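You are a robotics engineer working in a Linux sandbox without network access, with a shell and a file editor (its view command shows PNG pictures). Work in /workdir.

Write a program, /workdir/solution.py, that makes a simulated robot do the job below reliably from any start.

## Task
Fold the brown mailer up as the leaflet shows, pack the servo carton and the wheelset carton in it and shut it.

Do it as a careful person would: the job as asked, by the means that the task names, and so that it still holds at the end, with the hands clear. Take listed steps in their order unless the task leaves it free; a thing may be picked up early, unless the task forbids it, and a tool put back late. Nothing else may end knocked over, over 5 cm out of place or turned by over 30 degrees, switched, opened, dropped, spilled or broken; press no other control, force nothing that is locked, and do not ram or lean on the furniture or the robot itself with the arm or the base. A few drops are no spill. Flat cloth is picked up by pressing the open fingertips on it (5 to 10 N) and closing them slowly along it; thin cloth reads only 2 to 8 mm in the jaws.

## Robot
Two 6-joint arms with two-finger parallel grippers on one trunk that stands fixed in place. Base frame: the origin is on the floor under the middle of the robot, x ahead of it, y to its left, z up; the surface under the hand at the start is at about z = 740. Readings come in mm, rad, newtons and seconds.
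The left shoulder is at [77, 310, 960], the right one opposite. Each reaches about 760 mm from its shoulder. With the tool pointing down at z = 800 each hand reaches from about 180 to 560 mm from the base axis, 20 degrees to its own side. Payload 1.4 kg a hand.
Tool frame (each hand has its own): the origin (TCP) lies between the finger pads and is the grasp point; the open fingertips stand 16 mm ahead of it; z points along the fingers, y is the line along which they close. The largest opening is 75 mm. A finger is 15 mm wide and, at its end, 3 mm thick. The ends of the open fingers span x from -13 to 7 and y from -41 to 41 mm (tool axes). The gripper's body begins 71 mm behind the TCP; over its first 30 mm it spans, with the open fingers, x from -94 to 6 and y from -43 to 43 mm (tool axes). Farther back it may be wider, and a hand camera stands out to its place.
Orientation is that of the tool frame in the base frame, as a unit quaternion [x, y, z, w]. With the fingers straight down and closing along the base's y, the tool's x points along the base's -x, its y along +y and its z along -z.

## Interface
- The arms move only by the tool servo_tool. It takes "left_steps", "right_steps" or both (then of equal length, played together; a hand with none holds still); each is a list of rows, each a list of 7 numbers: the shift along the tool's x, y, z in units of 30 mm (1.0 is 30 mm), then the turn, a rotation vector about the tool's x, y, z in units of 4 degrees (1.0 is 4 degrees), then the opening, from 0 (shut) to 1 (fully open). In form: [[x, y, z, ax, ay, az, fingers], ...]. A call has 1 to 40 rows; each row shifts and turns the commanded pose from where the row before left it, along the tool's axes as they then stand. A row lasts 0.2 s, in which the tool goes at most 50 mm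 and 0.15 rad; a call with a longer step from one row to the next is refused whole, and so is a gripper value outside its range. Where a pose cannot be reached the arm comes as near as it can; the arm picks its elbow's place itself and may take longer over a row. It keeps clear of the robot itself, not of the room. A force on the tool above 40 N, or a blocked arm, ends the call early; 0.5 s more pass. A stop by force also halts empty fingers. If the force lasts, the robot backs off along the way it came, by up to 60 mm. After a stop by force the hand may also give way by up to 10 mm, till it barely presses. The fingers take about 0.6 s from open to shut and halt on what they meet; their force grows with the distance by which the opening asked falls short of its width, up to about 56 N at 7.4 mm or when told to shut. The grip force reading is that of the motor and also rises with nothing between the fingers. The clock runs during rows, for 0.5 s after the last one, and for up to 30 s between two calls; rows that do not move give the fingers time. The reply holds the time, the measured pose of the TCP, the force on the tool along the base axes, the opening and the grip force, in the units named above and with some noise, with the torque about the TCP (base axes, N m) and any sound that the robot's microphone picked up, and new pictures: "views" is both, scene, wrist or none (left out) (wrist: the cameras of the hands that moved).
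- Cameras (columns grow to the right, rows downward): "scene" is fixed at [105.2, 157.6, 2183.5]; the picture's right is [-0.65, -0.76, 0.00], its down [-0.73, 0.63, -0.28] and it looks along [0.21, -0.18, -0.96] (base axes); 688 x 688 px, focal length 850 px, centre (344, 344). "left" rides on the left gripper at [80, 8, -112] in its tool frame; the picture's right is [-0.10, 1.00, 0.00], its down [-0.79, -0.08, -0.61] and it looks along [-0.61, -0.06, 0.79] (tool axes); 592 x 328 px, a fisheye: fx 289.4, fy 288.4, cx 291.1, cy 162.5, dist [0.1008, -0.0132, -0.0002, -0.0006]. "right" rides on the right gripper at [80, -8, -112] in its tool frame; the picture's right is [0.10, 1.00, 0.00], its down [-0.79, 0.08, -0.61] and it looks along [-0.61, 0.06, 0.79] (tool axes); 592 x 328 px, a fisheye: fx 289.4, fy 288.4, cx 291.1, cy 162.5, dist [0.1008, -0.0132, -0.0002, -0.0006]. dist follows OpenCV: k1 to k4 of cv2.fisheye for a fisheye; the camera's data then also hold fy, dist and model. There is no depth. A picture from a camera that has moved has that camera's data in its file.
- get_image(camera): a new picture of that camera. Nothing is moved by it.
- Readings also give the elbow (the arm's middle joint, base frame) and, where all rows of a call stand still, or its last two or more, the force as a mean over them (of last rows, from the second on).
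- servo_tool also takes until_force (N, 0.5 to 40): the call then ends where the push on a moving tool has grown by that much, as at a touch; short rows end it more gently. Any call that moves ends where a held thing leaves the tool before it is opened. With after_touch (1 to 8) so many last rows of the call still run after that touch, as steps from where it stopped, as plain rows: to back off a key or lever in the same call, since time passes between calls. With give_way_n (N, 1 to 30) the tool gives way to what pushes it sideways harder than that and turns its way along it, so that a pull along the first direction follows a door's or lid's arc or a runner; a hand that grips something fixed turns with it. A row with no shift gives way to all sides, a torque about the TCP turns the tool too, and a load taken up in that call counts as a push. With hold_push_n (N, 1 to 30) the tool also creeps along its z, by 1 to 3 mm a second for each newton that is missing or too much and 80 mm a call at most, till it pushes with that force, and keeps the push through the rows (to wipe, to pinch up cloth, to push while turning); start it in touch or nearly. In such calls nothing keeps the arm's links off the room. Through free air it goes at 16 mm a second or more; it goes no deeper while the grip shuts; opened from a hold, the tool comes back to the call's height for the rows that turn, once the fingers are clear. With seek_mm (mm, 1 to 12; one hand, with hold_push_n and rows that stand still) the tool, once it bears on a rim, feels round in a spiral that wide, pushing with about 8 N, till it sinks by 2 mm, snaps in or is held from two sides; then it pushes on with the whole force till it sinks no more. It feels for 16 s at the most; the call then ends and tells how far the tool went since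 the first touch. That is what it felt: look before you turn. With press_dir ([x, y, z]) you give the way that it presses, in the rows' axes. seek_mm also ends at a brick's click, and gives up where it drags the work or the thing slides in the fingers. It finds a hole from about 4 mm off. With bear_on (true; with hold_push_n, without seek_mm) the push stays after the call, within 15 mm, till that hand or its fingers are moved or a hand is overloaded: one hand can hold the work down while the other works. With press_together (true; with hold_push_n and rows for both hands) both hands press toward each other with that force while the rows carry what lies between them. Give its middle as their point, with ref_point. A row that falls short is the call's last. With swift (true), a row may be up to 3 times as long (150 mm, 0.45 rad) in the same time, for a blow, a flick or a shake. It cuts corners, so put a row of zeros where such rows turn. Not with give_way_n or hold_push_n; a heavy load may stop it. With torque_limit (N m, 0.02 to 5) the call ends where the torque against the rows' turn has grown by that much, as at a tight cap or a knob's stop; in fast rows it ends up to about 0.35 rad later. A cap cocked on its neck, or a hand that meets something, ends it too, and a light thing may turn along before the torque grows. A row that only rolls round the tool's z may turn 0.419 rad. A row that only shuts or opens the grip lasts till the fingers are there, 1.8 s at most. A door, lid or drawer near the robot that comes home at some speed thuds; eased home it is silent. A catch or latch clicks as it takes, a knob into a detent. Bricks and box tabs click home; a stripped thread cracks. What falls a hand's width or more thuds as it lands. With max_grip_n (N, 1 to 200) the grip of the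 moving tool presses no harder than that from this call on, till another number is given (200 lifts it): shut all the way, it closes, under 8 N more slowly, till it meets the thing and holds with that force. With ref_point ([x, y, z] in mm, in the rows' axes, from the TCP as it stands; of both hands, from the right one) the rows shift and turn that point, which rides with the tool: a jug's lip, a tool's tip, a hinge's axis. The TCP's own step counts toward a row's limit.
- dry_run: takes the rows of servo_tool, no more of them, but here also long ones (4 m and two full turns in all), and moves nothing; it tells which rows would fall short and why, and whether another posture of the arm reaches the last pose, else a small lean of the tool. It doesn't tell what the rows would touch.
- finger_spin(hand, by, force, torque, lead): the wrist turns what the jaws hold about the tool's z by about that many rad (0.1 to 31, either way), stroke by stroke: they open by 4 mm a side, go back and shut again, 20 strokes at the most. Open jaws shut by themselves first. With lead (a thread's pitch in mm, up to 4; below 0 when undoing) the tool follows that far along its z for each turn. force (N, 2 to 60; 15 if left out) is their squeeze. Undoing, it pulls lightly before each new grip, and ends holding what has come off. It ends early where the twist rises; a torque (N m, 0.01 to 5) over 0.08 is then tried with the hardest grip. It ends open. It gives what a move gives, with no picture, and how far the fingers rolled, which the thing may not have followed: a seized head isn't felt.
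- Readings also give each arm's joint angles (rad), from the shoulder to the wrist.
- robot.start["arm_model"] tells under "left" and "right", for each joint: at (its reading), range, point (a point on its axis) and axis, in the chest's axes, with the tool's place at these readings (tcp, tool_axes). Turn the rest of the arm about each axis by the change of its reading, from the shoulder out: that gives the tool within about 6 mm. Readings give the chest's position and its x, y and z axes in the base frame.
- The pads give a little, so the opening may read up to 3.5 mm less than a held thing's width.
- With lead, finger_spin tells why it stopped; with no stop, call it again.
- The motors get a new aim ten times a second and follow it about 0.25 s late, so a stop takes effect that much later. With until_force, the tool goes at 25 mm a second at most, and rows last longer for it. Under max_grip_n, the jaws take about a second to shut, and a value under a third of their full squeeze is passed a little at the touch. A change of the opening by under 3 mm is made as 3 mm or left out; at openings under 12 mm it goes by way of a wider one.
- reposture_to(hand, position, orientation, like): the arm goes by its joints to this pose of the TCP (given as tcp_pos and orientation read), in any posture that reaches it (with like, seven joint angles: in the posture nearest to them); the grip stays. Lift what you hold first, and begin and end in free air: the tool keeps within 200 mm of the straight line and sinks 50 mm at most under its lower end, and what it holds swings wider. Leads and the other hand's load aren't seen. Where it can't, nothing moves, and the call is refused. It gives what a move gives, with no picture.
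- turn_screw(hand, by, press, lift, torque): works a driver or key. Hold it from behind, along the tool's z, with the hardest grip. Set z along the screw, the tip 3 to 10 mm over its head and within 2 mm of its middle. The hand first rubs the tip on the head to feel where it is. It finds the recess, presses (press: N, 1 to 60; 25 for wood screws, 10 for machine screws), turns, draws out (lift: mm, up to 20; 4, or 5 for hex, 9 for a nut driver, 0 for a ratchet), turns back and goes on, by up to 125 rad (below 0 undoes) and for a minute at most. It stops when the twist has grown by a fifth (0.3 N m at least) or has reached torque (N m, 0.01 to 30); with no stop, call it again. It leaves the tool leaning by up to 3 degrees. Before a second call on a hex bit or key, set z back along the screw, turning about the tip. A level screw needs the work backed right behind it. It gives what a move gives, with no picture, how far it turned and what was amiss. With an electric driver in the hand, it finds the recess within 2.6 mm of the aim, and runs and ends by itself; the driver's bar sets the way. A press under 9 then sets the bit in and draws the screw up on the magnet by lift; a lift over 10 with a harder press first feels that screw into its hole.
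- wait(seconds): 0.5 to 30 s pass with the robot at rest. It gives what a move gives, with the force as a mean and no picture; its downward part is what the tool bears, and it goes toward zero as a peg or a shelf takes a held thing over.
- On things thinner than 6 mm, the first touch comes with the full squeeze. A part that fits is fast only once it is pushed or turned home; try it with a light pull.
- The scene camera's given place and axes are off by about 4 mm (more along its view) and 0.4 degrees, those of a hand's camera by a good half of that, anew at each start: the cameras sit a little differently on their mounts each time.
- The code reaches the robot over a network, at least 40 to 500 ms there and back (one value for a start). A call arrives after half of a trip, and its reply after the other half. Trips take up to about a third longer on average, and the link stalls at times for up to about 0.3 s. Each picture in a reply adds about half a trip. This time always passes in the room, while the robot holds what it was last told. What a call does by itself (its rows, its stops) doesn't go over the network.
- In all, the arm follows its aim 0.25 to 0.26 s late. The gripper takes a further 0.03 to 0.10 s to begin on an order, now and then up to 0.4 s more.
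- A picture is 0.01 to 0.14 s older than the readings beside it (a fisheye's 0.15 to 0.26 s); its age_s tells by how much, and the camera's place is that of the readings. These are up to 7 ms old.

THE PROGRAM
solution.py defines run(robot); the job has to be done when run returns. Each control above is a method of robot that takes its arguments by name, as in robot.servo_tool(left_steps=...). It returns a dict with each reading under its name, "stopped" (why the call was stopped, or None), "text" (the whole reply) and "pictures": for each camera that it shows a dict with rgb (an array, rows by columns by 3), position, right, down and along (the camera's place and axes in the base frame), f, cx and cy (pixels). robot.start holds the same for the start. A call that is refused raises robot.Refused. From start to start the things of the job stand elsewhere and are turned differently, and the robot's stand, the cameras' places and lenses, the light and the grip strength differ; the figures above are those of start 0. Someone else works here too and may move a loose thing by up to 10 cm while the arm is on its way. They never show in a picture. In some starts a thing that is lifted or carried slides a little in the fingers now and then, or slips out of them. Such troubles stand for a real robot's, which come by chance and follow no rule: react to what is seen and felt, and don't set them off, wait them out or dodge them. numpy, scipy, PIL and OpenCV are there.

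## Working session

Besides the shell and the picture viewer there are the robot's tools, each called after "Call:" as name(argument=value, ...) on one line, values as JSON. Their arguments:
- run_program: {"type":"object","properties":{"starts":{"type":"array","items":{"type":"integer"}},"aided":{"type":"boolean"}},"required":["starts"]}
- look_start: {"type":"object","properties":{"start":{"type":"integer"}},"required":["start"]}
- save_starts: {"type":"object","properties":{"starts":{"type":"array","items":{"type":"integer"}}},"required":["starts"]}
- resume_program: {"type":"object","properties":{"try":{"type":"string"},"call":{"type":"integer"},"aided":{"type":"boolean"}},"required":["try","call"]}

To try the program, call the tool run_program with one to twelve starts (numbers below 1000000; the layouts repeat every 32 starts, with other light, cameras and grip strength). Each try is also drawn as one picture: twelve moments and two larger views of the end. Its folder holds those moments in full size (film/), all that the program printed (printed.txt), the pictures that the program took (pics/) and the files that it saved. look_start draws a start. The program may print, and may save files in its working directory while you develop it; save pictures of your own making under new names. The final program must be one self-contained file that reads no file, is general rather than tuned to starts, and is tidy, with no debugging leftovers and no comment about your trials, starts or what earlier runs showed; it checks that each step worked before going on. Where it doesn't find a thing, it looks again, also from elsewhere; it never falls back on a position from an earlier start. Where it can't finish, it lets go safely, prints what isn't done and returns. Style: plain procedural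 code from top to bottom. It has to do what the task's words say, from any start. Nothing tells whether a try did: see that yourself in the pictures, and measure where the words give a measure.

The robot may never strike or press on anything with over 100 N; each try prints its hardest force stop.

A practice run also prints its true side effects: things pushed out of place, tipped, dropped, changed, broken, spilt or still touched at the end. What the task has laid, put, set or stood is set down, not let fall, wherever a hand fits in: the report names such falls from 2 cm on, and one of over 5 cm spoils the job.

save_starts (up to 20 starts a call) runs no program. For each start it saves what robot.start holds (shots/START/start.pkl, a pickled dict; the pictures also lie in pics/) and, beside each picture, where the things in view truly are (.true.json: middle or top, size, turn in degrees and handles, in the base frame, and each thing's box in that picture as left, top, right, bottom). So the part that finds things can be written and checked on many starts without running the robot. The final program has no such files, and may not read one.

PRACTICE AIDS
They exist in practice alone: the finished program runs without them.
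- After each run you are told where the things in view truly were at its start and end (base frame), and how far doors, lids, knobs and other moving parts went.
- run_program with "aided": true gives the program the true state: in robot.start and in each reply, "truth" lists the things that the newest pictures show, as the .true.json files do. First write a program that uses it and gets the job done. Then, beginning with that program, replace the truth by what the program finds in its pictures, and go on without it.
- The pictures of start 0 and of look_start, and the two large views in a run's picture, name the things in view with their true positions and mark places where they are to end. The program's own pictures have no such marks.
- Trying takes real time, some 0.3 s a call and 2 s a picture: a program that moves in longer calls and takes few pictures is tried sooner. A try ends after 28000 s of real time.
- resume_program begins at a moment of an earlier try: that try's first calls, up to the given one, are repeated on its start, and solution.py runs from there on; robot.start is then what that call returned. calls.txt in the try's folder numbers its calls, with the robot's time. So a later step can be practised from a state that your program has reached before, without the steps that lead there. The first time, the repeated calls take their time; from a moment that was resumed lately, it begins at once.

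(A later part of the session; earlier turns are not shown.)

```bash
cd /workdir && cat solution.py dev.py sol030.py sight.py; cat nt.sh off.py mock.py
```

```text
import sys; sys.path.insert(0,'/workdir')
from steps import *
from dev import Rec
def run(robot):
    robot=Rec(robot,'030_start15',144) if hasattr(robot,'dry_run') else robot
    try: job(robot)
    except Stop as e: say('STOP',e)
def job(robot):
    set_up(robot); park('left','right'); look('start'); survey()
    STATE['edge']=find_table_edge(look()); say('edge',STATE['edge'])
    front='left' if STATE['pose'][2]<0 else 'right'; back=OTHER[front]; s=SIDE[front]
    target=vec(388,40*s,-74*s)
    for k in range(4):
        drag(target); look('dragged')
        if abs(wrap(STATE['pose'][2]-target[2]))<6 and np.linalg.norm((STATE['pose']-target)[:2])<15: break
    play({h:trace(h,[(goal(h)[0]+[0,60*SIDE[h],50],goal(h)[1])]) for h in SIDE})
    raise_front_half(front); look(); fold_front_wall(front); look()
    fold_back_wall(back)
    move(front,way(front,(-90,150,110),(10,15,-45),.5),speed=200,rest=0); park(back); look('walls'); robot.watch=True
    pinch(front,0,-90,0); carry(front,vec(410,50*s,-22*s)); unpinch(front); park(front); look('carried')
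    play({back:swing(back,*on_front_wall(back,24,90,31,110,.5)[:3])},rest=0)
    pinch(back,24,90,31); carry(back,vec(412,0,0)); move(back,on_front_wall(back,24,90,31,push=8)); look('canonical')
    move(back,on_front_wall(back,24,90,31,push=8,slant=0))
    play({front:swing(front,*way(front,(-70,200,110),(48,11,-16))[:3])},rest=0)
    fold_ears(front); look('ears'); move(back,on_front_wall(back,24,90,31)); unpinch(back); aside(back); look()
    move(front,way(front,(-60,170,120),(20,20,30),.5),speed=200,rest=0)
    pinch(front,42,90,31); move(front,on_front_wall(front,42,90,31,push=8,slant=0)); look()
    fold_ears(back); nudge_back_wall(back); look('ears')
    fold_side(back); look('side')
import pickle, os, json, time, copy, cv2, numpy as np
np.set_printoptions(precision=1,suppress=True,linewidth=220)
_f=None
def say(*a):
    global _f
    if _f is None: _f=open('notes.txt','w')
    print(*[round(float(x),1) if isinstance(x,(float,np.floating)) else x for x in a],file=_f,flush=True)
def pack(r):
    r=dict(r)
    if r.get('pictures'): r['pictures']={k:{**p,'rgb':cv2.imencode('.png',p['rgb'])[1]} for k,p in r['pictures'].items()}
    return r
def unpack(r):
    r=dict(r)
    if r.get('pictures'): r['pictures']={k:{**p,'rgb':cv2.imdecode(p['rgb'],1)} for k,p in r['pictures'].items()}
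    return r
def load(run):
    L=[]
    with open(f'/workdir/runs/{run}/log.pkl','rb') as f:
        while True:
            try: L.append(pickle.load(f))
            except EOFError: return L
class Rec:
    """Logs every reply; on a resumed try, serves the first replies from the earlier try's log."""
    def __init__(s,robot,run=None,call=0):
        s.r=robot; s.Refused=getattr(robot,'Refused',Exception); s.n=0; s.truth={}; s.watch=False; s.seen={}
        s.cache=load(run)[:call+1] if run and (robot is None or robot.start['t']>0) else []
        s.f=open('log.pkl','wb')
        s.start=unpack(s.cache[0][2]) if s.cache else robot.start
        s.note('start',{},s.start)
    def note(s,name,kw,r):
        pickle.dump((name,kw,pack(r)),s.f); s.f.flush()
        s.last=r
        if r.get('pictures'): s.fresh=set()
        for x in r.get('truth') or []:
            s.truth[x['name'].replace('brown mailer ','')]=x
            if r.get('pictures'): s.fresh.add(x['name'].replace('brown mailer ',''))
    def __getattr__(s,name):
        def call(**kw):
            s.n+=1
            if s.watch and name=='servo_tool': kw['views']='both' if kw.get('views') in ('wrist','both') else 'scene'
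            if s.n<len(s.cache):
                if s.cache[s.n][0]!=name: say('!! cache mismatch',s.n,name)
                elif any(np.shape(kw[k])!=np.shape(s.cache[s.n][1].get(k)) or np.abs(np.array(kw[k])-s.cache[s.n][1][k]).max()>.02 for k in kw if 'steps' in k): say('!! cache differs',s.n)
                r=unpack(s.cache[s.n][2])
            else: r=getattr(s.r,name)(**kw)
            s.note(name,kw,r)
            if s.watch and r.get('pictures'):
                f=s.folds(); ch={n:f[n] for n in f if abs(f[n]-s.seen.get(n,f[n]))>1.0}
                s.seen={**f,**s.seen,**ch}
                if ch: say(s.n,'~',' '.join(f"{''.join(w[0] for w in n.split()).upper()}={v:.0f}" for n,v in ch.items()))
            if r.get('stopped'): say('!! stopped',s.n,r['stopped'][:110])
            known=[l for l in r.get('text','').split('\n') if l and not l.startswith(('t:','left_','right_','chest','left joints','right joints','truth','stops so far','taken')) and 'stopped in row' not in l]
            if known and known!=['taken']: say('   >>',s.n,known)
            return r
        return call
    def angles(s):
        ab=lambda n:''.join(w[0] for w in n.split()).upper() if ' ' in n else n
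        return ' '.join(f"{ab(n)}={x['now']:.1f}" for n,x in sorted(s.truth.items()) if 'now' in x and n in s.fresh and abs(x['now'])>1.5)
    def pose(s):
        m=s.truth['brown mailer']; return np.array([*m['centre'][:2],(m['yaw']+270)%360-180])
    def folds(s):
        return {n:x['now'] for n,x in s.truth.items() if 'now' in x}
def force(hand):
    """Tip force (mailer frame) from the joints' deflection, less friction; the wrist counts most."""
    import core
    arm=core.ARM[hand]; q=np.array(core.STATE['reply'][hand+'_joint angles'])[core.JOINTS]
    p,R,axes,points=core.nominal_pose(hand,q,True); J=np.cross(axes,p+R@core.TIP-points)/1000
    tau=(arm['aim']-q-arm['sense']*core.FRICTION)*core.STIFFNESS; w=1/(core.FRICTION*core.STIFFNESS)
    F=np.linalg.lstsq(J*w[:,None],tau*w,rcond=None)[0]
    return core.frame(core.STATE['pose'])[1].T@F*np.array([1,core.SIDE[hand],1])
import sys; sys.path.insert(0,'/workdir')
from steps import *
from dev import Rec
def run(robot):
    robot=Rec(robot,'028_start15',96) if hasattr(robot,'dry_run') else robot
    try: job(robot)
    except Stop as e: say('STOP',e)
def job(robot):
    set_up(robot); park('left','right'); look('start'); survey()
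    STATE['edge']=find_table_edge(look()); say('edge',STATE['edge'])
    front='left' if STATE['pose'][2]<0 else 'right'; back=OTHER[front]; s=SIDE[front]
    target=vec(388,40*s,-74*s)
    for k in range(4):
        drag(target); look('dragged')
        if abs(wrap(STATE['pose'][2]-target[2]))<6 and np.linalg.norm((STATE['pose']-target)[:2])<15: break
    play({h:trace(h,[(goal(h)[0]+[0,60*SIDE[h],50],goal(h)[1])]) for h in SIDE})
    raise_front_half(front); look(); fold_front_wall(front); look()
    fold_back_wall(back)
    move(front,way(front,(-90,150,110),(10,15,-45),.5),speed=200,rest=0); park(back); look('walls'); robot.watch=True
    pinch(front,0,-90,0); carry(front,vec(410,50*s,-22*s)); unpinch(front); park(front); look('carried')
    play({back:swing(back,*on_front_wall(back,24,90,31,110,.5)[:3])},rest=0)
    pinch(back,24,90,31); carry(back,vec(412,0,0)); move(back,on_front_wall(back,24,90,31,push=8)); look('canonical')
    move(back,on_front_wall(back,24,90,31,push=8,slant=0))
    play({front:swing(front,*way(front,(-70,200,110),(48,11,-16))[:3])},rest=0)
    fold_ears(front); look('ears'); move(back,on_front_wall(back,24,90,31)); unpinch(back); aside(back); look()
    move(front,way(front,(-60,170,120),(20,20,30),.5),speed=200,rest=0)
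    pinch(front,42,90,31); move(front,on_front_wall(front,42,90,31,push=8,slant=0)); look()
    fold_ears(back); nudge_back_wall(back); look('ears')
    fold_side(back); look('side')
from core import *

# ---------------------------------------------------------------- finding things

CARTONS = {'servo carton': vec(72, 44, 20), 'wheelset carton': vec(80, 38, 19)}


def table_colour(picture, layers):
    X, Y = np.mgrid[340:700:8, -460:460:8]
    uv = project(picture, scene_camera(picture), np.dstack([X, Y, X * 0 + TABLE]).reshape(-1, 3))
    samples = np.stack([map_coordinates(layer, uv.T[::-1], order=0, cval=np.nan) for layer in layers], 1)
    samples = samples[np.isfinite(samples).all(1)]
    greenest = samples[samples[:, 0] < np.percentile(samples[:, 0], 65)]
    return np.median(greenest, 0)


def top_view(picture, height, step):
    """The scene's colours, less the table's, on a level grid; rows run along x from 100, columns along y from -700."""
    layers = colours(picture)
    X, Y = np.mgrid[100:860:step, -700:700:step]
    uv = project(picture, scene_camera(picture), np.dstack([X, Y, X * 0 + TABLE + height])).astype('f4')
    tones = np.dstack(layers) - table_colour(picture, layers).astype('f4')
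    return cv2.remap(tones, uv[..., 0], uv[..., 1], cv2.INTER_LINEAR, borderValue=(9, 9, 9)).transpose(2, 0, 1)


def is_card(red, blue):
    return (np.abs(red - .25) < .13) & (np.abs(blue + .23) < .16)


def is_table(red, blue, light):
    return (np.abs(red) < .07) & (np.abs(blue) < .1) & (np.abs(light + .3) < .55)


def find_blank(picture):
    """Rough pose of the flat blank and the share of it that shows."""
    red, blue, light = top_view(picture, 3, 5)
    card = is_card(red, blue).astype('f4')
    evidence = cv2.copyMakeBorder(card - is_table(red, blue, light), 40, 40, 40, 40, cv2.BORDER_CONSTANT, value=0)
    best = (0, None)
    for angle in range(-180, 180, 4):
        shape = np.zeros((127, 127), 'f4')
        cv2.fillPoly(shape, [np.int32(np.round((OUTLINE @ rz(angle)[:2, :2].T)[:, ::-1] / 5 + 63))], 1)
        pattern = 2 * shape - cv2.dilate(shape, np.ones((7, 7)))
        _, score, _, (column, row) = cv2.minMaxLoc(cv2.matchTemplate(evidence, pattern / np.abs(pattern).sum(), cv2.TM_CCORR))
        if score > best[0]:
            best = score, vec(100 + 5 * (row + 23), -700 + 5 * (column + 23), angle)
    return best[::-1]


def find_table_edge(picture):
    """The x of the table's near edge."""
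    red, blue, light = top_view(picture, 0, 2)[:, :150, 150:550]
    table = is_table(red, blue, light)
    return 100 + 2 * (np.argmax((table[6:] & table[4:-2] & ~table[1:-5] & ~table[:-6]).sum(1)) + 3.0)


def find_carton(picture, name):
    """Pose of a carton that lies flat, or None."""
    size = CARTONS[name]
    red, blue, light = top_view(picture, size[2] * .6, 1.5)
    mask = (blue > .2) & (blue < 2) & (red < -.03) if name == 'servo carton' else (blue < -.5) & (red < .36)
    mask = cv2.morphologyEx(mask.astype('u1'), cv2.MORPH_CLOSE, np.ones((7, 7)))
    mask = cv2.morphologyEx(mask, cv2.MORPH_OPEN, np.ones((3, 3)))
    best = (16, None)
    for contour in cv2.findContours(mask, cv2.RETR_EXTERNAL, cv2.CHAIN_APPROX_NONE)[0]:
        corners = cv2.boxPoints(cv2.minAreaRect(contour))[:, ::-1] * 1.5 + [100, -700]
        long, short = sorted(np.diff(corners[:3], axis=0), key=np.linalg.norm, reverse=True)
        misfit = (abs(np.linalg.norm(long) - size[0] - 2) + abs(np.linalg.norm(short) - size[1] - 2)
                  + 30 * abs(1 - cv2.contourArea(contour) * 2.25 / (np.linalg.norm(long) * np.linalg.norm(short) + 1)))
        if misfit < best[0]:
            best = misfit, vec(*corners.mean(0), wrap(np.degrees(np.arctan2(long[1], long[0])), 180))
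    return best[1]
#!/bin/bash
# nt.sh run-prefix from-call
for d in runs/$1*; do echo "== $d"; awk -v f=${2:-0} '{n=($1=="!!"||$1==">>")?($1=="!!"?$3:$2):$1; if(n+0>0) last=n+0; if(last>=f) print}' $d/notes.txt | sed 's/  */ /g; s/\[ /[/g; s/ \]/]/g' | cut -c1-200; done
import os,sys,mock,core,dev,selfc,numpy as np
os.makedirs('/tmp/off',exist_ok=True); os.chdir('/tmp/off')
import plan,traceback
where=lambda:'>'.join(f'{f.name}:{f.lineno}' for f in traceback.extract_stack() if f.filename.endswith(('steps.py','solution.py')) and f.name!='run')
goals={}; seq={}; orig=core.rows_for
def rows_for(hand,path):
    out=[]; seq[hand]=[]; goals[hand]=[e[:2] for e in path]
    for e in path: out+=orig(hand,[e]); seq[hand].append((core.ARM[hand]['aim'],e[1]))
    return out
core.rows_for=rows_for
servo=mock.Mock.servo_tool
def servo_tool(s,**k):
    if seq:
        n=max(map(len,seq.values())); get=lambda h,i:seq[h][i] if h in seq else (core.ARM[h]['aim'],core.ARM[h]['grip'])
        g=min((*selfc.gap(*get('left',i),*get('right',i)),i) for i in range(n))
        if g[0]<15: dev.say(s.n+1,'GAP',where(),g[0],g[1],f'row {g[2]}/{n}')
        for h in seq:
            B=np.array([selfc.balls(h,*a) for a in seq[h]]); x=(B[...,0]-selfc.RAD)[(np.abs(B[...,1])<170)&(B[...,2]<1000)]
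            if len(x) and x.min()<165: dev.say(s.n+1,'BODY',h,x.min())
        hits={}; o,A=core.frame(core.STATE.get('pose',s.p)); placed=core.fold_up(core.STATE.get('folds',{}))
        Rs=np.array([placed[n][0] for n in plan.NAMES]); ts=np.array([placed[n][1] for n in plan.NAMES])
        for h in seq:
            for i,(q,g) in enumerate(goals[h]):
                p,R=core.true_pose(h,q); L=plan.shape(h,round(g,1)); B=selfc.balls(h,q,g); kk=selfc.FR>0
                P=(np.vstack([L@R.T+p,B[kk]])-o)@A; rad=np.r_[np.zeros(len(L)),selfc.RAD[kk]+6]; back=np.r_[-L[:,2],np.full(kk.sum(),300)]
                X=np.einsum('pnj,pjk->pnk',P[None]-ts[:,None],Rs); ij=np.clip(X[...,:2]+350.5,0,699).astype(int)
                D=np.hypot(plan.MAPS[np.arange(len(Rs))[:,None],ij[...,0],ij[...,1]],np.maximum(np.abs(X[...,2]-1.5)-1.5,0))-rad
                D=np.vstack([D,P[:,2]-rad])
                for part,m,lim in (('fin',(back>30)&(back<86),2),('body',(back>=86)&(back<300),7),('arm',back==300,12)):
                    for j in np.nonzero(D[:,m].min(1)<lim)[0]:
                        key=f'{h[0]}.{part}:{(plan.AB+["T"])[j]}'; hits[key]=min(hits.get(key,(99,0)),(round(D[j,m].min()),i))
        if hits: dev.say(s.n+1,'HIT',where(),' '.join(f'{a}{b[0]}@{b[1]}/{n}' for a,b in hits.items()))
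        seq.clear()
    return servo(s,**k)
mock.Mock.servo_tool=servo_tool
import steps,solution
a=sys.argv[1].split(',') if len(sys.argv)>1 else [385]
m=mock.Mock(10,[float(x) for x in a]+[0]*(3-len(a)))
steps.survey=solution.survey=lambda:None
solution.run(m)
print(''.join(l for l in open('notes.txt') if any(w in l for w in ('MISS','GAP','BODY','HIT')) or len(sys.argv)>2)); print('t',m.t)
import pickle,numpy as np,core,dev
from core import *
class Mock:
    """Kinematic stand-in: the joints are where the goals are."""
    class Refused(Exception): pass
    def __init__(s,start=10,pose=(385,0,0)):
        s.start=pickle.load(open(f'/workdir/shots/{start}/start.pkl','rb')); s.n=0; s.p=np.array(pose,float); s.t=0; s.truth={}
    def reply(s):
        r=dict(s.start); s.n+=1; r['stopped']=None; r['t']=s.t
        for h in SIDE:
            q=np.zeros(7); q[JOINTS]=ARM[h]['goal']; r[h+'_joint angles']=q; r[h+'_width']=75*ARM[h]['grip']
        return r
    def servo_tool(s,**k): s.t+=.2*max(len(v) for n,v in k.items() if 'steps' in n)+.8; return s.reply()
    def wait(s,**k): s.t+=k['seconds']; return s.reply()
    def get_image(s,**k): return {'pictures':s.reply()['pictures']}
    def angles(s): return ''
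    def pose(s): return STATE.get('pose',s.p)
```

```bash
cd /workdir && cat col.py selfc.py plan.py t.py sheet.py; diff steps.py steps036.py; cat sol032.py sol033.py sol034.py
```

```text
"""Offline clearance between the grippers, the table and the card."""
from core import *
import steps, selfc
def cloud(hand,grip):
    parts={}
    for f,nm in ((1,'outer'),(-1,'inner')):
        P=[]
        for z in np.r_[16:-71:-3.]:
            back=np.interp(z,[-71,-55,-35,16],[-90,-90,-50,-4]); th=np.interp(z,[-71,-60,-27,-7,16],[25,25,13,6.5,2])
            for x in np.linspace(back,8,max(3,int((8-back)/6))):
                for y in (0,th): P.append((x,f*SIDE[hand]*(37.5*grip+y),z))
        P=np.array(P); parts[nm+'-tip']=P[P[:,2]>0]; parts[nm]=P[P[:,2]<=0]
    box=lambda a,b:np.stack(np.meshgrid(*[np.linspace(l,h,int((h-l)/8)+2) for l,h in zip(a,b)]),-1).reshape(-1,3)
    parts['body']=np.vstack([box((-96,-46,-118),(6,46,-71)),box((-80,-32,-150),(-8,32,-118))])
    parts['cam']=np.vstack([box((64,-15,-142),(106,30,-96)),box((0,-5,-146),(70,15,-130))])*[1,SIDE[hand],1]
    return parts
def world(hand,w):
    o,A=frame(STATE['pose']); p,R,g=w[:3]
    return {k:((P-TIP)@R.T+p-o)@A for k,P in cloud(hand,g).items()}
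def dist(P,name,placed,rad=0):
    R,t=placed[name]; Q=(P-t)@R; poly=PANELS[name][3]
    a=poly[None]; b=np.roll(poly,-1,0)[None]; q=Q[:,None,:2]
    s=np.clip(((q-a)*(b-a)).sum(-1)/((b-a)**2).sum(-1),0,1); d=np.linalg.norm(q-a-s[...,None]*(b-a),axis=-1).min(1)
    cross=((a[...,1]>q[...,1])!=(b[...,1]>q[...,1]))&(q[...,0]<a[...,0]+(q[...,1]-a[...,1])*(b-a)[...,0]/((b-a)[...,1]+1e-9))
    d[cross.sum(1)%2==1]=0
    return np.hypot(d,np.maximum(np.abs(Q[:,2]-1.5)-1.5,0)).__sub__(rad).min()
def ab(n): return ''.join(w[0] for w in n.split()).upper() if ' ' in n else n
def check(ws,folds,lim=8,tag=''):
    placed=fold_up(folds); out=[]; Q={}; W={h:world(h,w) for h,w in ws.items()}
    for h,parts in W.items():
        q,m=solve_joints(h,*ws[h][:2]); o=[]
        if m>.5: o.append(f'MISS{m:.0f}')
        for k,P in parts.items():
            near=[f'{ab(n)}{d:.0f}' for n in PANELS if (d:=dist(P,n,placed))<lim]
            if P[:,2].min()<lim: near.append(f'T{P[:,2].min():.0f}')
            if near: o.append(k+':'+','.join(near))
        B=selfc.balls(h,q,ws[h][2]); Q[h]=q; oo,A=frame(STATE['pose']); k=selfc.FR>0
        near=[f'{ab(n)}{d:.0f}' for n in PANELS if (d:=dist((B[k]-oo)@A,n,placed,selfc.RAD[k]))<lim+10]
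        if near: o.append('arm:'+','.join(near))
        x=(B[:,0]-selfc.RAD)[(np.abs(B[:,1])<170)&(B[:,2]<1000)]
        if len(x) and x.min()<170: o.append(f'BODY{x.min():.0f}')
        out.append(h[0]+str(np.degrees(q).round().astype(int).tolist())+' '+' '.join(o))
    if len(W)==2:
        out.append('gap%.0f %s'%selfc.gap(Q['left'],ws['left'][2],Q['right'],ws['right'][2]))
    print(tag,' | '.join(out))
def draw(scenes,name='v/a.png',size=400):
    rows=[]
    for ws,folds in scenes:
        placed=fold_up(folds); ims=[]
        for V in (np.array([[0,-1,0],[-1,0,0],[0,0,1.]]),np.array([[0,-1,0],[0,0,-1],[-1,0,0.]]),np.array([[1,0,0],[0,0,-1],[0,-1,0.]])):
            im=np.full((size*3//4,size,3),255,'u1'); s=size/520; c=np.array([size/2,size*(.45 if V[1,0] else .7)])
            f=lambda P:np.int32((P@V.T)[:,:2]*s+c)
            for h,w in ws.items():
                for k,P in world(h,w).items(): cv2.polylines(im,[cv2.convexHull(f(P))],1,(200,0,0) if h=='left' else (0,0,200),1)
            for n,(R,t) in placed.items():
                cv2.polylines(im,[f(np.c_[PANELS[n][3],np.full(len(PANELS[n][3]),1.5)]@R.T+t)],1,(0,120,0),1)
            ims.append(im)
        rows.append(np.hstack(ims))
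    cv2.imwrite(name,np.vstack(rows))
def start(X=380):
    import mock
    set_up(mock.Mock()); STATE['pose']=vec(X,0,0)
def F(**k):
    names={ab(n):n for n in PANELS}; out={}
    for a,v in k.items():
        for b in ([a] if a in names else ['L'+a,'R'+a]): out[names[b]]=v
    return out
def inside(Q,poly):
    a=poly[None]; b=np.roll(poly,-1,0)[None]; q=Q[:,None,:2]
    return (((a[...,1]>q[...,1])!=(b[...,1]>q[...,1]))&(q[...,0]<a[...,0]+(q[...,1]-a[...,1])*(b-a)[...,0]/((b-a)[...,1]+1e-9))).sum(1)%2==1
def pen(hand,w,folds,names):
    """How far the hand reaches through each panel from its outer face."""
    P=np.vstack(list(world(hand,w).values())); placed=fold_up(folds); out={}
    for n in PANELS:
        if ab(n) in names:
            R,t=placed[n]; Q=(P-t)@R; m=inside(Q,PANELS[n][3])&(Q[:,2]<70)
            out[ab(n)]=round(float(Q[m,2].max())) if m.any() else None
    out['T']=round(float(P[:,2].min()))
    q,m=solve_joints(hand,*w[:2]); out['q']=np.degrees(q).round().astype(int).tolist()+([f'MISS{m:.0f}'] if m>.5 else [])
    return out
"""Capsule model of the robot's own arm-to-arm check (offline design aid)."""
import numpy as np, core, os
from core import *
def frames(hand,q):
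    p,R,a,P=nominal_pose(hand,q,True); s=SIDE[hand]; M=np.diag([1,s,1.])
    def fr(x,z): y=np.cross(z,x); return np.c_[x,y,z]@M
    f=P[3]-P[2]; f-=a[3]*(f@a[3]); f/=np.linalg.norm(f)
    c5=P[4]+a[4]*((P[5]-P[4])@a[4])
    return np.array([np.c_[R@M,p],np.c_[fr(-a[4],-a[5]),c5],np.c_[fr(-a[4],np.cross(a[3],-a[4])*-1),P[3]],np.c_[fr(np.cross(a[3],f),f),P[3]]])
Z=np.load('/workdir/spheres.npy'); FR=Z[:,0].astype(int); RAD=Z[:,5]
def balls(hand,q,g):
    F=frames(hand,q)[FR]; loc=Z[:,2:5].copy(); loc[:,1]+=Z[:,1]*37.5*g
    return np.einsum('cij,cj->ci',F[...,:3],loc)+F[...,3]
def gap(ql,gl,qr,gr):
    G=np.linalg.norm(balls('left',ql,gl)[:,None]-balls('right',qr,gr),axis=-1)-RAD[:,None]-RAD
    i,j=np.unravel_index(G.argmin(),G.shape); nm=lambda k:'tip' if Z[k,1] else ['tool','l5','l4','fore'][FR[k]]
    return G.min(),nm(i)+'/'+nm(j)
"""Offline search for attitudes with good clearances."""
from col import *
from steps import way,on_arc
NAMES=list(PANELS); AB=[ab(n) for n in NAMES]
MAPS=[]
for n in NAMES:
    m=np.ones((700,700),'u1'); cv2.fillPoly(m,[np.int32(np.round(PANELS[n][3][:,::-1]+350))],0); MAPS.append(cv2.distanceTransform(m,cv2.DIST_L2,5))
MAPS=np.array(MAPS)
_c={}
def shape(hand,g):
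    k=hand,round(g,2)
    if k not in _c:
        P=np.vstack(list(cloud(hand,g).values())); _,i=np.unique(np.round(P/np.where(P[:,2:]>-30,3,11)),axis=0,return_index=True); _c[k]=P[i]-TIP
    return _c[k]
def cost(ws,folds,touch={},want=8,near=22,boxes=()):
    """touch: for each hand, the panels (or T) that its fingertips may touch; name! lets the whole finger touch."""
    o,A=frame(STATE['pose']); placed=fold_up(folds); Rs=np.array([placed[n][0] for n in NAMES]); ts=np.array([placed[n][1] for n in NAMES]); c=0; Q={}
    for h,w in ws.items():
        q,m=solve_joints(h,*w[:2],rounds=25); c+=min(m,60)*3; lim=ARM[h]['limits']
        c+=np.maximum(0,np.radians(9)-np.minimum(q-lim[:,0],lim[:,1]-q)).sum()*100+max(0,.6-q[2])*60+max(0,.3-np.sin(q[4]))*60
        if len(w)>3:
            p,R,axes,points=nominal_pose(h,q,True); q2=q+np.cross(axes,p+R@TIP-points)@w[3]/1000/STIFFNESS
        else: q2=q
        Q[h]=q2; L=shape(h,w[2]); B=selfc.balls(h,q,w[2]); k=selfc.FR>0
        P=(np.vstack([L@w[1].T+w[0],B[k]])-o)@A; rad=np.r_[np.zeros(len(L)),selfc.RAD[k]+6]; back=np.r_[-L[:,2],np.full(k.sum(),200)]
        X=np.einsum('pnj,pjk->pnk',P[None]-ts[:,None],Rs); ij=np.clip(X[...,:2]+350.5,0,699).astype(int)
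        D=np.hypot(MAPS[np.arange(len(NAMES))[:,None],ij[...,0],ij[...,1]],np.maximum(np.abs(X[...,2]-1.5)-1.5,0))-rad
        D=np.vstack([D,P[:,2]-rad]); W=np.full(D.shape,float(want))
        for t in touch.get(h,'').split():
            i=(AB+['T']).index(t.strip('!')); W[i]=np.where(back<(80 if '!' in t else near),-99,np.minimum(want,(back-near)*.25+1))
        v=np.maximum(W-D,0); c+=(v.max(1)+.25*np.sqrt(v.sum(1))).sum()*2
        x=(B[:,0]-selfc.RAD)[(np.abs(B[:,1])<180)&(B[:,2]<1020)]
        if len(x): c+=max(0,175-x.min())
    if len(ws)==2: c+=max(0,25-selfc.gap(Q['left'],ws['left'][2],Q['right'],ws['right'][2])[0])*1.5
    return c
def search(scenes,x0,sig,keep=.02,gens=30,pop=24,seed=0,show=True,**kw):
    """scenes(x) sets STATE['pose'] and yields (ways, folds, touch)."""
    rng=np.random.default_rng(seed); x0=np.array(x0,float); sig=np.array(sig,float)
    def f(x):
        c=keep*10*(((x-x0)/(sig+1e-9))**2).sum()
        for ws,folds,touch in scenes(x): c+=cost(ws,folds,touch,**kw)
        return c
    m=x0.copy(); s=sig.copy(); best=(f(m),m)
    for g in range(gens):
        X=m+s*rng.standard_normal((pop,len(m))); C=np.array([f(x) for x in X]); i=np.argsort(C)[:pop//4]
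        if C[i[0]]<best[0]: best=C[i[0]],X[i[0]]
        s=.7*s+.3*np.sqrt(((X[i]-m)**2).mean(0))*1.05; m=X[i].mean(0)
    x=best[1].round(); print('best',round(best[0],1),x.astype(int).tolist())
    if show:
        for ws,folds,touch in scenes(x): check(ws,folds,6,'%.0f'%cost(ws,folds,touch,**kw))
    return x
from plan import *
import sys
start()
mode=sys.argv[2]
def scenes(x):
    STATE['pose']=vec(412,0,0)
    H=way('right',(-54,42,46),(0,31,90),0.04,0,(0,0,-8))
    crease=((54,x[3],1.5),(1,0,0),(0,0,1))
    for bw,a,out in ((58,45,50),(58,45,0),(62,62,0),(80,80,0),(92,92,0)):
        w=on_arc('left',((54,x[3]+out,1.5),(1,0,0),(0,0,1)),a+(3 if mode=='a' else 0),x[4],x[:3],0.5,off=4)
        yield {'right':H,'left':w},F(FW=90,BW=bw,lid=6,FE=84,BE=80),{'left':'LLW! BW lid' if a==bw else '','right':'FW!'}
x0={'a':[55,15,0,115,120],'b':[60,0,5,72,45]}[mode]
search(scenes,x0,[10,12,15,8,10],seed=int(sys.argv[1]),gens=20,pop=20,keep=.02)
import sys,dev,cv2,numpy as np,core
# usage: sheet.py run first last [cams] [cols]
run=sys.argv[1];a=int(sys.argv[2]);b=int(sys.argv[3]);cams=sys.argv[4] if len(sys.argv)>4 else 'slr';cols=int(sys.argv[5]) if len(sys.argv)>5 else 4
pick=[int(x) for x in sys.argv[6].split(',')] if len(sys.argv)>6 else None
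L=dev.load(run);T=[]
W=1600//cols;H=W*3//4 if 's' in cams else W*328//592
for n,(name,kw,r) in enumerate(L):
    if not a<=n<=b or (pick and n not in pick): continue
    for k,p in dev.unpack(r).get('pictures',{}).items():
        if k[0] not in cams: continue
        im=p['rgb'][...,::-1].copy()
        if k=='scene':
            c=core.project(p,core.camera_of(p),np.array([400,0,780.]));c2=core.project(p,core.camera_of(p),np.array([500,0,780.]))
            s=W/np.linalg.norm(c2-c)/5.6; ang=np.degrees(np.arctan2(*(c2-c)[::-1]))+90
            M=cv2.getRotationMatrix2D(tuple(c),ang,s);M[:,2]+=np.array([W/2,H*.58])-c
            im=cv2.warpAffine(im,M,(W,H),flags=cv2.INTER_CUBIC)
        else:
            im=cv2.resize(im,(W,W*328//592),interpolation=cv2.INTER_AREA if W<592 else cv2.INTER_CUBIC); im=np.vstack([im,np.zeros((H-len(im),W,3),'u1')])
        im=np.uint8(255*(im/255.)**.8)
        cv2.putText(im,f'{n}{k[0]}',(3,18),0,.6,(0,0,255),2);T.append(im)
T+=[T[0]*0]*(-len(T)%cols)
cv2.imwrite('v/a.png',np.vstack([np.hstack(T[i:i+cols]) for i in range(0,len(T),cols)]))
311c311
< def straddle(hand, outer, inner, lean, push=0, down=0):
---
> def straddle(hand, outer, inner, lean, push=0):
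314c314
<     return way(hand, (0, *outer), (np.degrees(np.arctan2(-d[1], d[0])), lean, 0), np.linalg.norm(d) / 75, 1, (0, -push, -down))
---
>     return way(hand, (0, *outer), (np.degrees(np.arctan2(-d[1], d[0])), lean, 0), np.linalg.norm(d) / 75, 1, (0, -push, 0))
329,335c329,339
<     for stage in ((((103, 60), (70, 114), 15, 2), ((92, 52), (50, 102), 24, 3)), (((91, 56), (45, 80), 33, 3, 2),),
<                   (((91, 56), (68, 76), 33, 2, 4),), (((91, 54), (69, 69), 33, 2, 12),), (((91, 48), (70, 58), 33, 2, 14),),
<                   (((91, 30), (73, 32), 33, 2, 12),), (((91, 10), (76, 10), 33, 2, 12),), (((91, 6), (80, 6), 33, 1, 12),)):
<         move(hand, *[straddle(hand, *s) for s in stage], speed=50, views='wrist', max_grip_n=200)
<         note('roll %.0f %.0f' % (STATE['reply'][hand + '_width'], STATE['reply'][hand + '_grip_force']), hand, 1)
<     move(hand, way(hand, (0, 85, 14), (0, 33, 0), .4), rest=2)
<     move(hand, way(hand, (-10, 85, 90), (0, 33, 0), .4), views='wrist')
---
>     for stage in ((((103, 60), (70, 114), 15, 2), ((92, 52), (50, 102), 24, 3)), (((91, 56), (37, 72), 33, 3),),
>                   (((91, 38), (45, 38), 33, 3),), (((91, 20), (62, 20), 33, 2),)):
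>         move(hand, *[straddle(hand, *s) for s in stage], speed=50, views='wrist')
>         note('roll', hand, 1)
>     move(hand, way(hand, (0, 83, 30), (0, 33, 0), .25), way(hand, (0, 83, 30), (0, 33, 0), 0), speed=40, rest=8, views='wrist', max_grip_n=7)
>     note('squeezed %.1f' % STATE['reply'][hand + '_width'], hand)
>     for f in (5, 10, 15, 20):
>         move(hand, way(hand, (0, 83, 18), (0, 33, 0), 0, 0, (0, 0, -f)), speed=40, rest=3, views='wrist')
>         note('slid %.1f %.1f' % (STATE['reply'][hand + '_width'], STATE['reply'][hand + '_grip_force']), hand)
>     move(hand, way(hand, (0, 83, 18), (0, 33, 0), .4), rest=2)
>     move(hand, way(hand, (-10, 83, 90), (0, 33, 0), .4), views='wrist')
import sys; sys.path.insert(0,'/workdir')
from steps import *
from dev import Rec
def run(robot):
    robot=Rec(robot,'031_start15',160) if hasattr(robot,'dry_run') else robot
    try: job(robot)
    except Stop as e: say('STOP',e)
def job(robot):
    set_up(robot); park('left','right'); look('start'); survey()
    STATE['edge']=find_table_edge(look()); say('edge',STATE['edge'])
    front='left' if STATE['pose'][2]<0 else 'right'; back=OTHER[front]; s=SIDE[front]
    target=vec(388,40*s,-74*s)
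    for k in range(4):
        drag(target); look('dragged')
        if abs(wrap(STATE['pose'][2]-target[2]))<6 and np.linalg.norm((STATE['pose']-target)[:2])<15: break
    play({h:trace(h,[(goal(h)[0]+[0,60*SIDE[h],50],goal(h)[1])]) for h in SIDE})
    raise_front_half(front); look(); fold_front_wall(front); look()
    fold_back_wall(back)
    move(front,way(front,(-90,150,110),(10,15,-45),.5),speed=200,rest=0); park(back); look('walls'); robot.watch=True
    pinch(front,0,-90,0); carry(front,vec(410,50*s,-22*s)); unpinch(front); park(front); look('carried')
    play({back:swing(back,*on_front_wall(back,24,90,31,110,.5)[:3])},rest=0)
    pinch(back,24,90,31); carry(back,vec(412,0,0)); move(back,on_front_wall(back,24,90,31,push=8)); look('canonical')
    move(back,on_front_wall(back,24,90,31,push=8,slant=0))
    play({front:swing(front,*way(front,(-70,200,110),(48,11,-16))[:3])},rest=0)
    fold_ears(front); look('ears'); move(back,on_front_wall(back,24,90,31)); unpinch(back); aside(back); look()
    move(front,way(front,(-60,170,120),(20,20,30),.5),speed=200,rest=0)
    pinch(front,42,90,31); move(front,on_front_wall(front,42,90,31,push=8,slant=0)); look()
    fold_ears(back); nudge_back_wall(back); look('ears')
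    move(front,on_front_wall(front,42,90,31)); unpinch(front); look(); hold_back_ear(front); look()
    fold_side(back); look('side')
import sys; sys.path.insert(0,'/workdir')
from steps import *
from dev import Rec
def run(robot):
    robot=Rec(robot,'032_start15',168) if hasattr(robot,'dry_run') else robot
    try: job(robot)
    except Stop as e: say('STOP',e)
def job(robot):
    set_up(robot); park('left','right'); look('start'); survey()
    STATE['edge']=find_table_edge(look()); say('edge',STATE['edge'])
    front='left' if STATE['pose'][2]<0 else 'right'; back=OTHER[front]; s=SIDE[front]
    target=vec(388,40*s,-74*s)
    for k in range(4):
        drag(target); look('dragged')
        if abs(wrap(STATE['pose'][2]-target[2]))<6 and np.linalg.norm((STATE['pose']-target)[:2])<15: break
    play({h:trace(h,[(goal(h)[0]+[0,60*SIDE[h],50],goal(h)[1])]) for h in SIDE})
    raise_front_half(front); look(); fold_front_wall(front); look()
    fold_back_wall(back)
    move(front,way(front,(-90,150,110),(10,15,-45),.5),speed=200,rest=0); park(back); look('walls'); robot.watch=True
    pinch(front,0,-90,0); carry(front,vec(410,50*s,-22*s)); unpinch(front); park(front); look('carried')
    play({back:swing(back,*on_front_wall(back,24,90,31,110,.5)[:3])},rest=0)
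    pinch(back,24,90,31); carry(back,vec(412,0,0)); move(back,on_front_wall(back,24,90,31,push=8)); look('canonical')
    move(back,on_front_wall(back,24,90,31,push=8,slant=0))
    play({front:swing(front,*way(front,(-70,200,110),(48,11,-16))[:3])},rest=0)
    fold_ears(front); look('ears'); move(back,on_front_wall(back,24,90,31)); unpinch(back); aside(back); look()
    move(front,way(front,(-60,170,120),(20,20,30),.5),speed=200,rest=0)
    pinch(front,42,90,31); move(front,on_front_wall(front,42,90,31,push=8,slant=0)); look()
    fold_ears(back); nudge_back_wall(back); look('ears')
    move(front,on_front_wall(front,42,90,31)); unpinch(front); look(); hold_back_ear(front); look()
    fold_side(back); look('side')
    unp=goal(front); ARM[front].update(goal=joints(front),trim=np.zeros(6)); move(front,(*goal(front),0),(*goal(front),.5),rest=2)
    move(front,on_back_ear(front,84,89,.5,100),rest=0); aside(front); look('alone')
    A=(0,15,80)
    move(back,way(back,(-10,85,110),(0,25,20),0),way(back,(-5,85,90),A,0),rest=0); settle(back)
    for f in (4,10,16,22,28):
        move(back,way(back,(-5,85,69),A,0,0,(0,0,-f)),speed=50,rest=4,views='wrist'); note('top %d'%f,back)
    for du in (-10,10,-10,0):
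        move(back,way(back,(-5+du,85,69),A,0,0,(du/2,0,-22)),speed=50,rest=2,views='wrist'); note('rub',back)
    release(back); look('end')
import sys; sys.path.insert(0,'/workdir')
from steps import *
from dev import Rec
def run(robot):
    robot=Rec(robot,'033_start15',186) if hasattr(robot,'dry_run') else robot
    try: job(robot)
    except Stop as e: say('STOP',e)
def job(robot):
    set_up(robot); park('left','right'); look('start'); survey()
    STATE['edge']=find_table_edge(look()); say('edge',STATE['edge'])
    front='left' if STATE['pose'][2]<0 else 'right'; back=OTHER[front]; s=SIDE[front]
    target=vec(388,40*s,-74*s)
    for k in range(4):
        drag(target); look('dragged')
        if abs(wrap(STATE['pose'][2]-target[2]))<6 and np.linalg.norm((STATE['pose']-target)[:2])<15: break
    play({h:trace(h,[(goal(h)[0]+[0,60*SIDE[h],50],goal(h)[1])]) for h in SIDE})
    raise_front_half(front); look(); fold_front_wall(front); look()
    fold_back_wall(back)
    move(front,way(front,(-90,150,110),(10,15,-45),.5),speed=200,rest=0); park(back); look('walls'); robot.watch=True
    pinch(front,0,-90,0); carry(front,vec(410,50*s,-22*s)); unpinch(front); park(front); look('carried')
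    play({back:swing(back,*on_front_wall(back,24,90,31,110,.5)[:3])},rest=0)
    pinch(back,24,90,31); carry(back,vec(412,0,0)); move(back,on_front_wall(back,24,90,31,push=8)); look('canonical')
    move(back,on_front_wall(back,24,90,31,push=8,slant=0))
    play({front:swing(front,*way(front,(-70,200,110),(48,11,-16))[:3])},rest=0)
    fold_ears(front); look('ears'); move(back,on_front_wall(back,24,90,31)); unpinch(back); aside(back); look()
    move(front,way(front,(-60,170,120),(20,20,30),.5),speed=200,rest=0)
    pinch(front,42,90,31); move(front,on_front_wall(front,42,90,31,push=8,slant=0)); look()
    fold_ears(back); nudge_back_wall(back); look('ears')
    move(front,on_front_wall(front,42,90,31)); unpinch(front); look(); hold_back_ear(front); look()
    fold_side(back); look('side')
    unp=goal(front); ARM[front].update(goal=joints(front),trim=np.zeros(6)); move(front,(*goal(front),0),(*goal(front),.5),rest=2)
    move(front,on_back_ear(front,84,89,.5,100),rest=0); aside(front); look('alone')
    A=(0,15,80)
    move(back,way(back,(-10,85,110),(0,25,20),0),way(back,(-5,85,90),A,0),rest=0); settle(back)
    for f in (4,10,16,22,28):
        move(back,way(back,(-5,85,69),A,0,0,(0,0,-f)),speed=50,rest=4,views='wrist'); note('top %d'%f,back)
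    for du in (-10,10,-10,0):
        move(back,way(back,(-5+du,85,69),A,0,0,(du/2,0,-22)),speed=50,rest=2,views='wrist'); note('rub',back)
    release(back); look('end')
    A=(20,15,80); A=(0,35,70)
    move(back,way(back,(5,85,95),A,0),rest=0)
    move(back,way(back,(5,85,68),A,0,0,(0,0,-12)),speed=50,rest=4,views='wrist'); note('top',back)
    angles=(58,12,-3); inside, outside = (((54, out, 1.5), (1, 0, 0), (0, 0, 1)) for out in (100, 170))
    move(front,way(front,(0,200,110),angles,0),on_arc(front, outside, 60, 100, angles), on_arc(front, inside, 65, 100, angles), speed=160, rest=0)
    for f in (1,2,3):
        move(front,on_arc(front, inside, 95, 100, angles, f), speed=60, views='wrist'); note('nudge',front)
    move(back,way(back,(5,85,68),A,0,0,(0,0,-22)),speed=50,rest=4,views='wrist'); note('top',back)
    move(front,on_arc(front, inside, 70, 100, angles),on_arc(front, outside, 70, 100, angles), speed=60, views='wrist'); note('off',front)
    move(front,way(front,(-60,170,120),(20,20,30),.5),speed=200,rest=0)
    pinch(front,60,90,40)
    for f in (0,4,8):
        w=on_front_wall(front,60,90,40,slant=-3); move(front,(*w[:3],(f,0,-3)),rest=3,views='wrist'); note('fw',front)
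    unpinch(front); release(back); look('end')
```

```bash
cd /workdir && ./nt.sh 032 134 | head -70; ./nt.sh 034 186; ./nt.sh 035 186 | head -60
```

```text
== runs/032_start15
134 294 ears [416. -4. -1.] 
135 ~ FW=82
138 301 [419. -4. -1.] 
141 ~ BW=78
144 ~ LBE=89
144 311 ear pinched 2.2 l [25.2 87.4 22.7] f [-0.9 0.2 1.9] [422. -4. 0.] 
145 ~ LBE=88 BW=85
145 313 ear held l [20.1 87. 22.7] f [1. -0.8 -4.1] [422. -5. 0.] 
146 313 [422. -5. 0.] 
150 320 edge r [-3.9 222.2 -1.4] f [0.7 -5.5 -5.1] [422. -5. 0.] 
151 ~ LFE=78 LBE=87 ROW=2 RIW=25 RWT=35
151 322 peel 28 polar 33 117 r [1.9 186.5 62.3] f [0.2 -2. -2.7] [425. -4. 2.] 
152 ~ ROW=0 RIW=8 RWT=13
152 324 off r [-0.5 252.9 31.1] f [-0.2 -0.8 -1.1] [425. -4. 2.] 
154 328 under r [-3.8 200.1 3.5] f [-0. 0.1 0.5] [425. -4. 2.] 
155 ~ ROW=45 RIW=15 RWT=24 RBE=80
155 331 up polar 59 107 r [-2.4 142.8 93.3] f [0.6 -1.8 -0.4] [425. -4. 2.] 
156 ~ RFE=86 ROW=72 RBE=86
156 332 up polar 87 107 r [-1.3 93.5 108.5] f [0.7 -1.5 -0.7] [425. -4. 2.] 
157 ~ RFE=90 ROW=90 RIW=20 RWT=30 RBE=91
157 335 roll r [-6.1 88.9 56.2] f [2.6 -5.4 -2.8] [425. -4. 2.] 
158 ~ LFE=77 RFE=92 RIW=24 RWT=66 RBE=92
158 337 roll r [-0.9 86.8 57.8] f [0.8 -2.5 -0.9] [426. -3. 3.] 
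159 ~ RFE=93 LBE=86 RIW=46 RWT=79
159 340 roll r [5. 84.9 47.3] f [1.5 -3.1 -4.] [427. -2. 3.] 
160 ~ RIW=77 RWT=80 RBE=90
!! stopped 160 stopped in row 3 (right hand): the held thing left the tool; the commanded 
160 342 roll r [8.8 86.7 30.7] f [0. -0. 0.] [427. -2. 3.] 
161 ~ RFE=90 RIW=94 RWT=76
161 350 squeezed 16.1 r [4. 80.1 31.3] f [-0.9 0.4 1.] [425. -3. 2.] 
162 ~ RFE=91 RIW=96 RWT=75
162 352 slid 16.4 7.8 r [3.7 79.5 25.9] f [0.3 0.1 -5.8] [424. -3. 3.] 
163 354 slid 16.6 8.6 r [2.8 78.4 23.] f [-0.3 0.5 -9.8] [423. -2. 3.] 
164 ~ LFE=74 RFE=90 RIW=110 RWT=70
164 357 slid 9.5 39.4 r [-8.2 84.2 3.2] f [-4.1 1.8 -4.5] [420. -4. 3.] 
165 359 slid 9.9 4.2 r [-11. 84.7 1.2] f [-4.1 1.9 -9.7] [420. -4. 3.] 
167 ~ RIW=109
167 363 side done r [-10.8 80.9 89.3] f [0.3 0.3 -0.5] [421. -4. 3.] 
168 363 side [421. -4. 3.] 
== runs/034_start15
186 400 end [420. -4. 3.] 
188 ~ RFE=91
188 410 top r [-17.3 91.1 61.] f [2.3 -1.6 -15.5] [420. -4. 3.] 
190 ~ L=8 LLW=10
190 415 nudge l [47.3 101.8 94.] f [-0.6 -0.6 0.1] [420. -4. 3.] 
191 ~ LLW=11
191 416 nudge l [45.5 102.2 94.1] f [-1.8 -0.5 0.1] [419. -4. 4.] 
192 418 nudge l [45.1 101.4 94.1] f [-2.8 -0.1 0.2] [419. -4. 4.] 
193 420 top r [-22.9 92.5 55.1] f [0.9 -0.8 -24.] [419. -4. 4.] 
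194 ~ BW=91 L=6 LLW=1
194 423 off l [90.1 169. 91.3] f [-1.1 0.9 0.4] [419. -4. 4.] 
201 ~ RIW=102 RWT=77
201 435 pinched 2.7 l [-62.3 59. 45.7] f [1. -0.7 -1.7] [420. -4. 3.] 
202 ~ FW=91 RFE=90
202 437 fw l [-55.6 60.2 45.1] f [0.3 0.4 -2.4] [420. -4. 3.] 
203 439 fw l [-52.2 61.6 44.9] f [4.3 -0.9 -3.7] [422. -3. 2.] 
204 ~ BW=85
204 440 fw l [-46.2 63.8 44.8] f [7.7 -2. -4.7] [425. -3. 1.] 
207 ~ FW=88
208 446 end [424. -3. 1.] 
== runs/035_start15
186 400 end [420. -4. 3.] 
188 ~ RFE=91
188 410 top r [-17.3 91.1 61.] f [2.3 -1.6 -15.5] [420. -4. 3.] 
190 ~ L=8 LLW=10
190 415 nudge l [47.3 101.8 94.] f [-0.6 -0.6 0.1] [420. -4. 3.] 
191 ~ LLW=11
191 416 nudge l [45.5 102.2 94.1] f [-1.8 -0.5 0.1] [419. -4. 4.] 
192 418 nudge l [45.1 101.4 94.1] f [-2.8 -0.1 0.2] [419. -4. 4.] 
193 420 top r [-22.9 92.5 55.1] f [0.9 -0.8 -24.] [419. -4. 4.] 
194 ~ BW=91 L=6 LLW=1
194 423 off l [90.1 169. 91.3] f [-1.1 0.9 0.4] [419. -4. 4.] 
201 ~ RIW=102 RWT=77
201 435 pinched 2.7 l [-62.3 59. 45.7] f [1. -0.7 -1.7] [420. -4. 3.] 
202 ~ FW=91 RFE=90
202 437 fw l [-55.6 60.2 45.1] f [0.3 0.4 -2.4] [420. -4. 3.] 
203 439 fw l [-52.2 61.6 44.9] f [4.3 -0.9 -3.7] [422. -3. 2.] 
204 ~ BW=85
204 440 fw l [-46.2 63.8 44.8] f [7.7 -2. -4.7] [425. -3. 1.] 
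207 ~ FW=88
208 446 end [424. -3. 1.] 
214 ~ BW=82 L=7
 >> 214 ['the right forearm leant on something, up to 6 N']
214 463 top r [-1.8 67.6 68.9] f [-0.7 1.1 -2.5] [424. -3. 1.] 
 >> 215 ['the right forearm leant on something, up to 8 N']
215 465 top r [6.1 60.5 63.9] f [-1.9 1.8 -4.2] [424. -3. 1.] 
216 ~ L=5
!! stopped 216 stopped in row 7 (right hand): the arm was blocked (forearm on something ou
 >> 216 ['the right forearm leant on something, up to 11 N']
216 467 top r [18.3 53.1 59.5] f [0. -0. 0.] [425. -3. 1.] 
218 ~ LLW=4
218 472 nudge l [43.6 101.1 94.6] f [-0.4 -0.5 -0.3] [431. -24. 18.] 
219 474 nudge l [42.5 100.3 94.] f [-1.6 -0. -0.1] [431. -24. 19.] 
220 ~ LLW=6
!! stopped 220 stopped in row 16 (right hand): the arm was blocked (forearm on something o
 >> 220 ['the right forearm leant on something, up to 14 N']
220 478 top r [18. 51.8 57.6] f [0. -0. 0.] [431. -24. 19.] 
221 ~ LLW=1
221 481 off l [91.1 170.1 94.1] f [-0.2 -0. -0.1] [431. -24. 19.] 
224 486 end [432. -25. 19.] 
```

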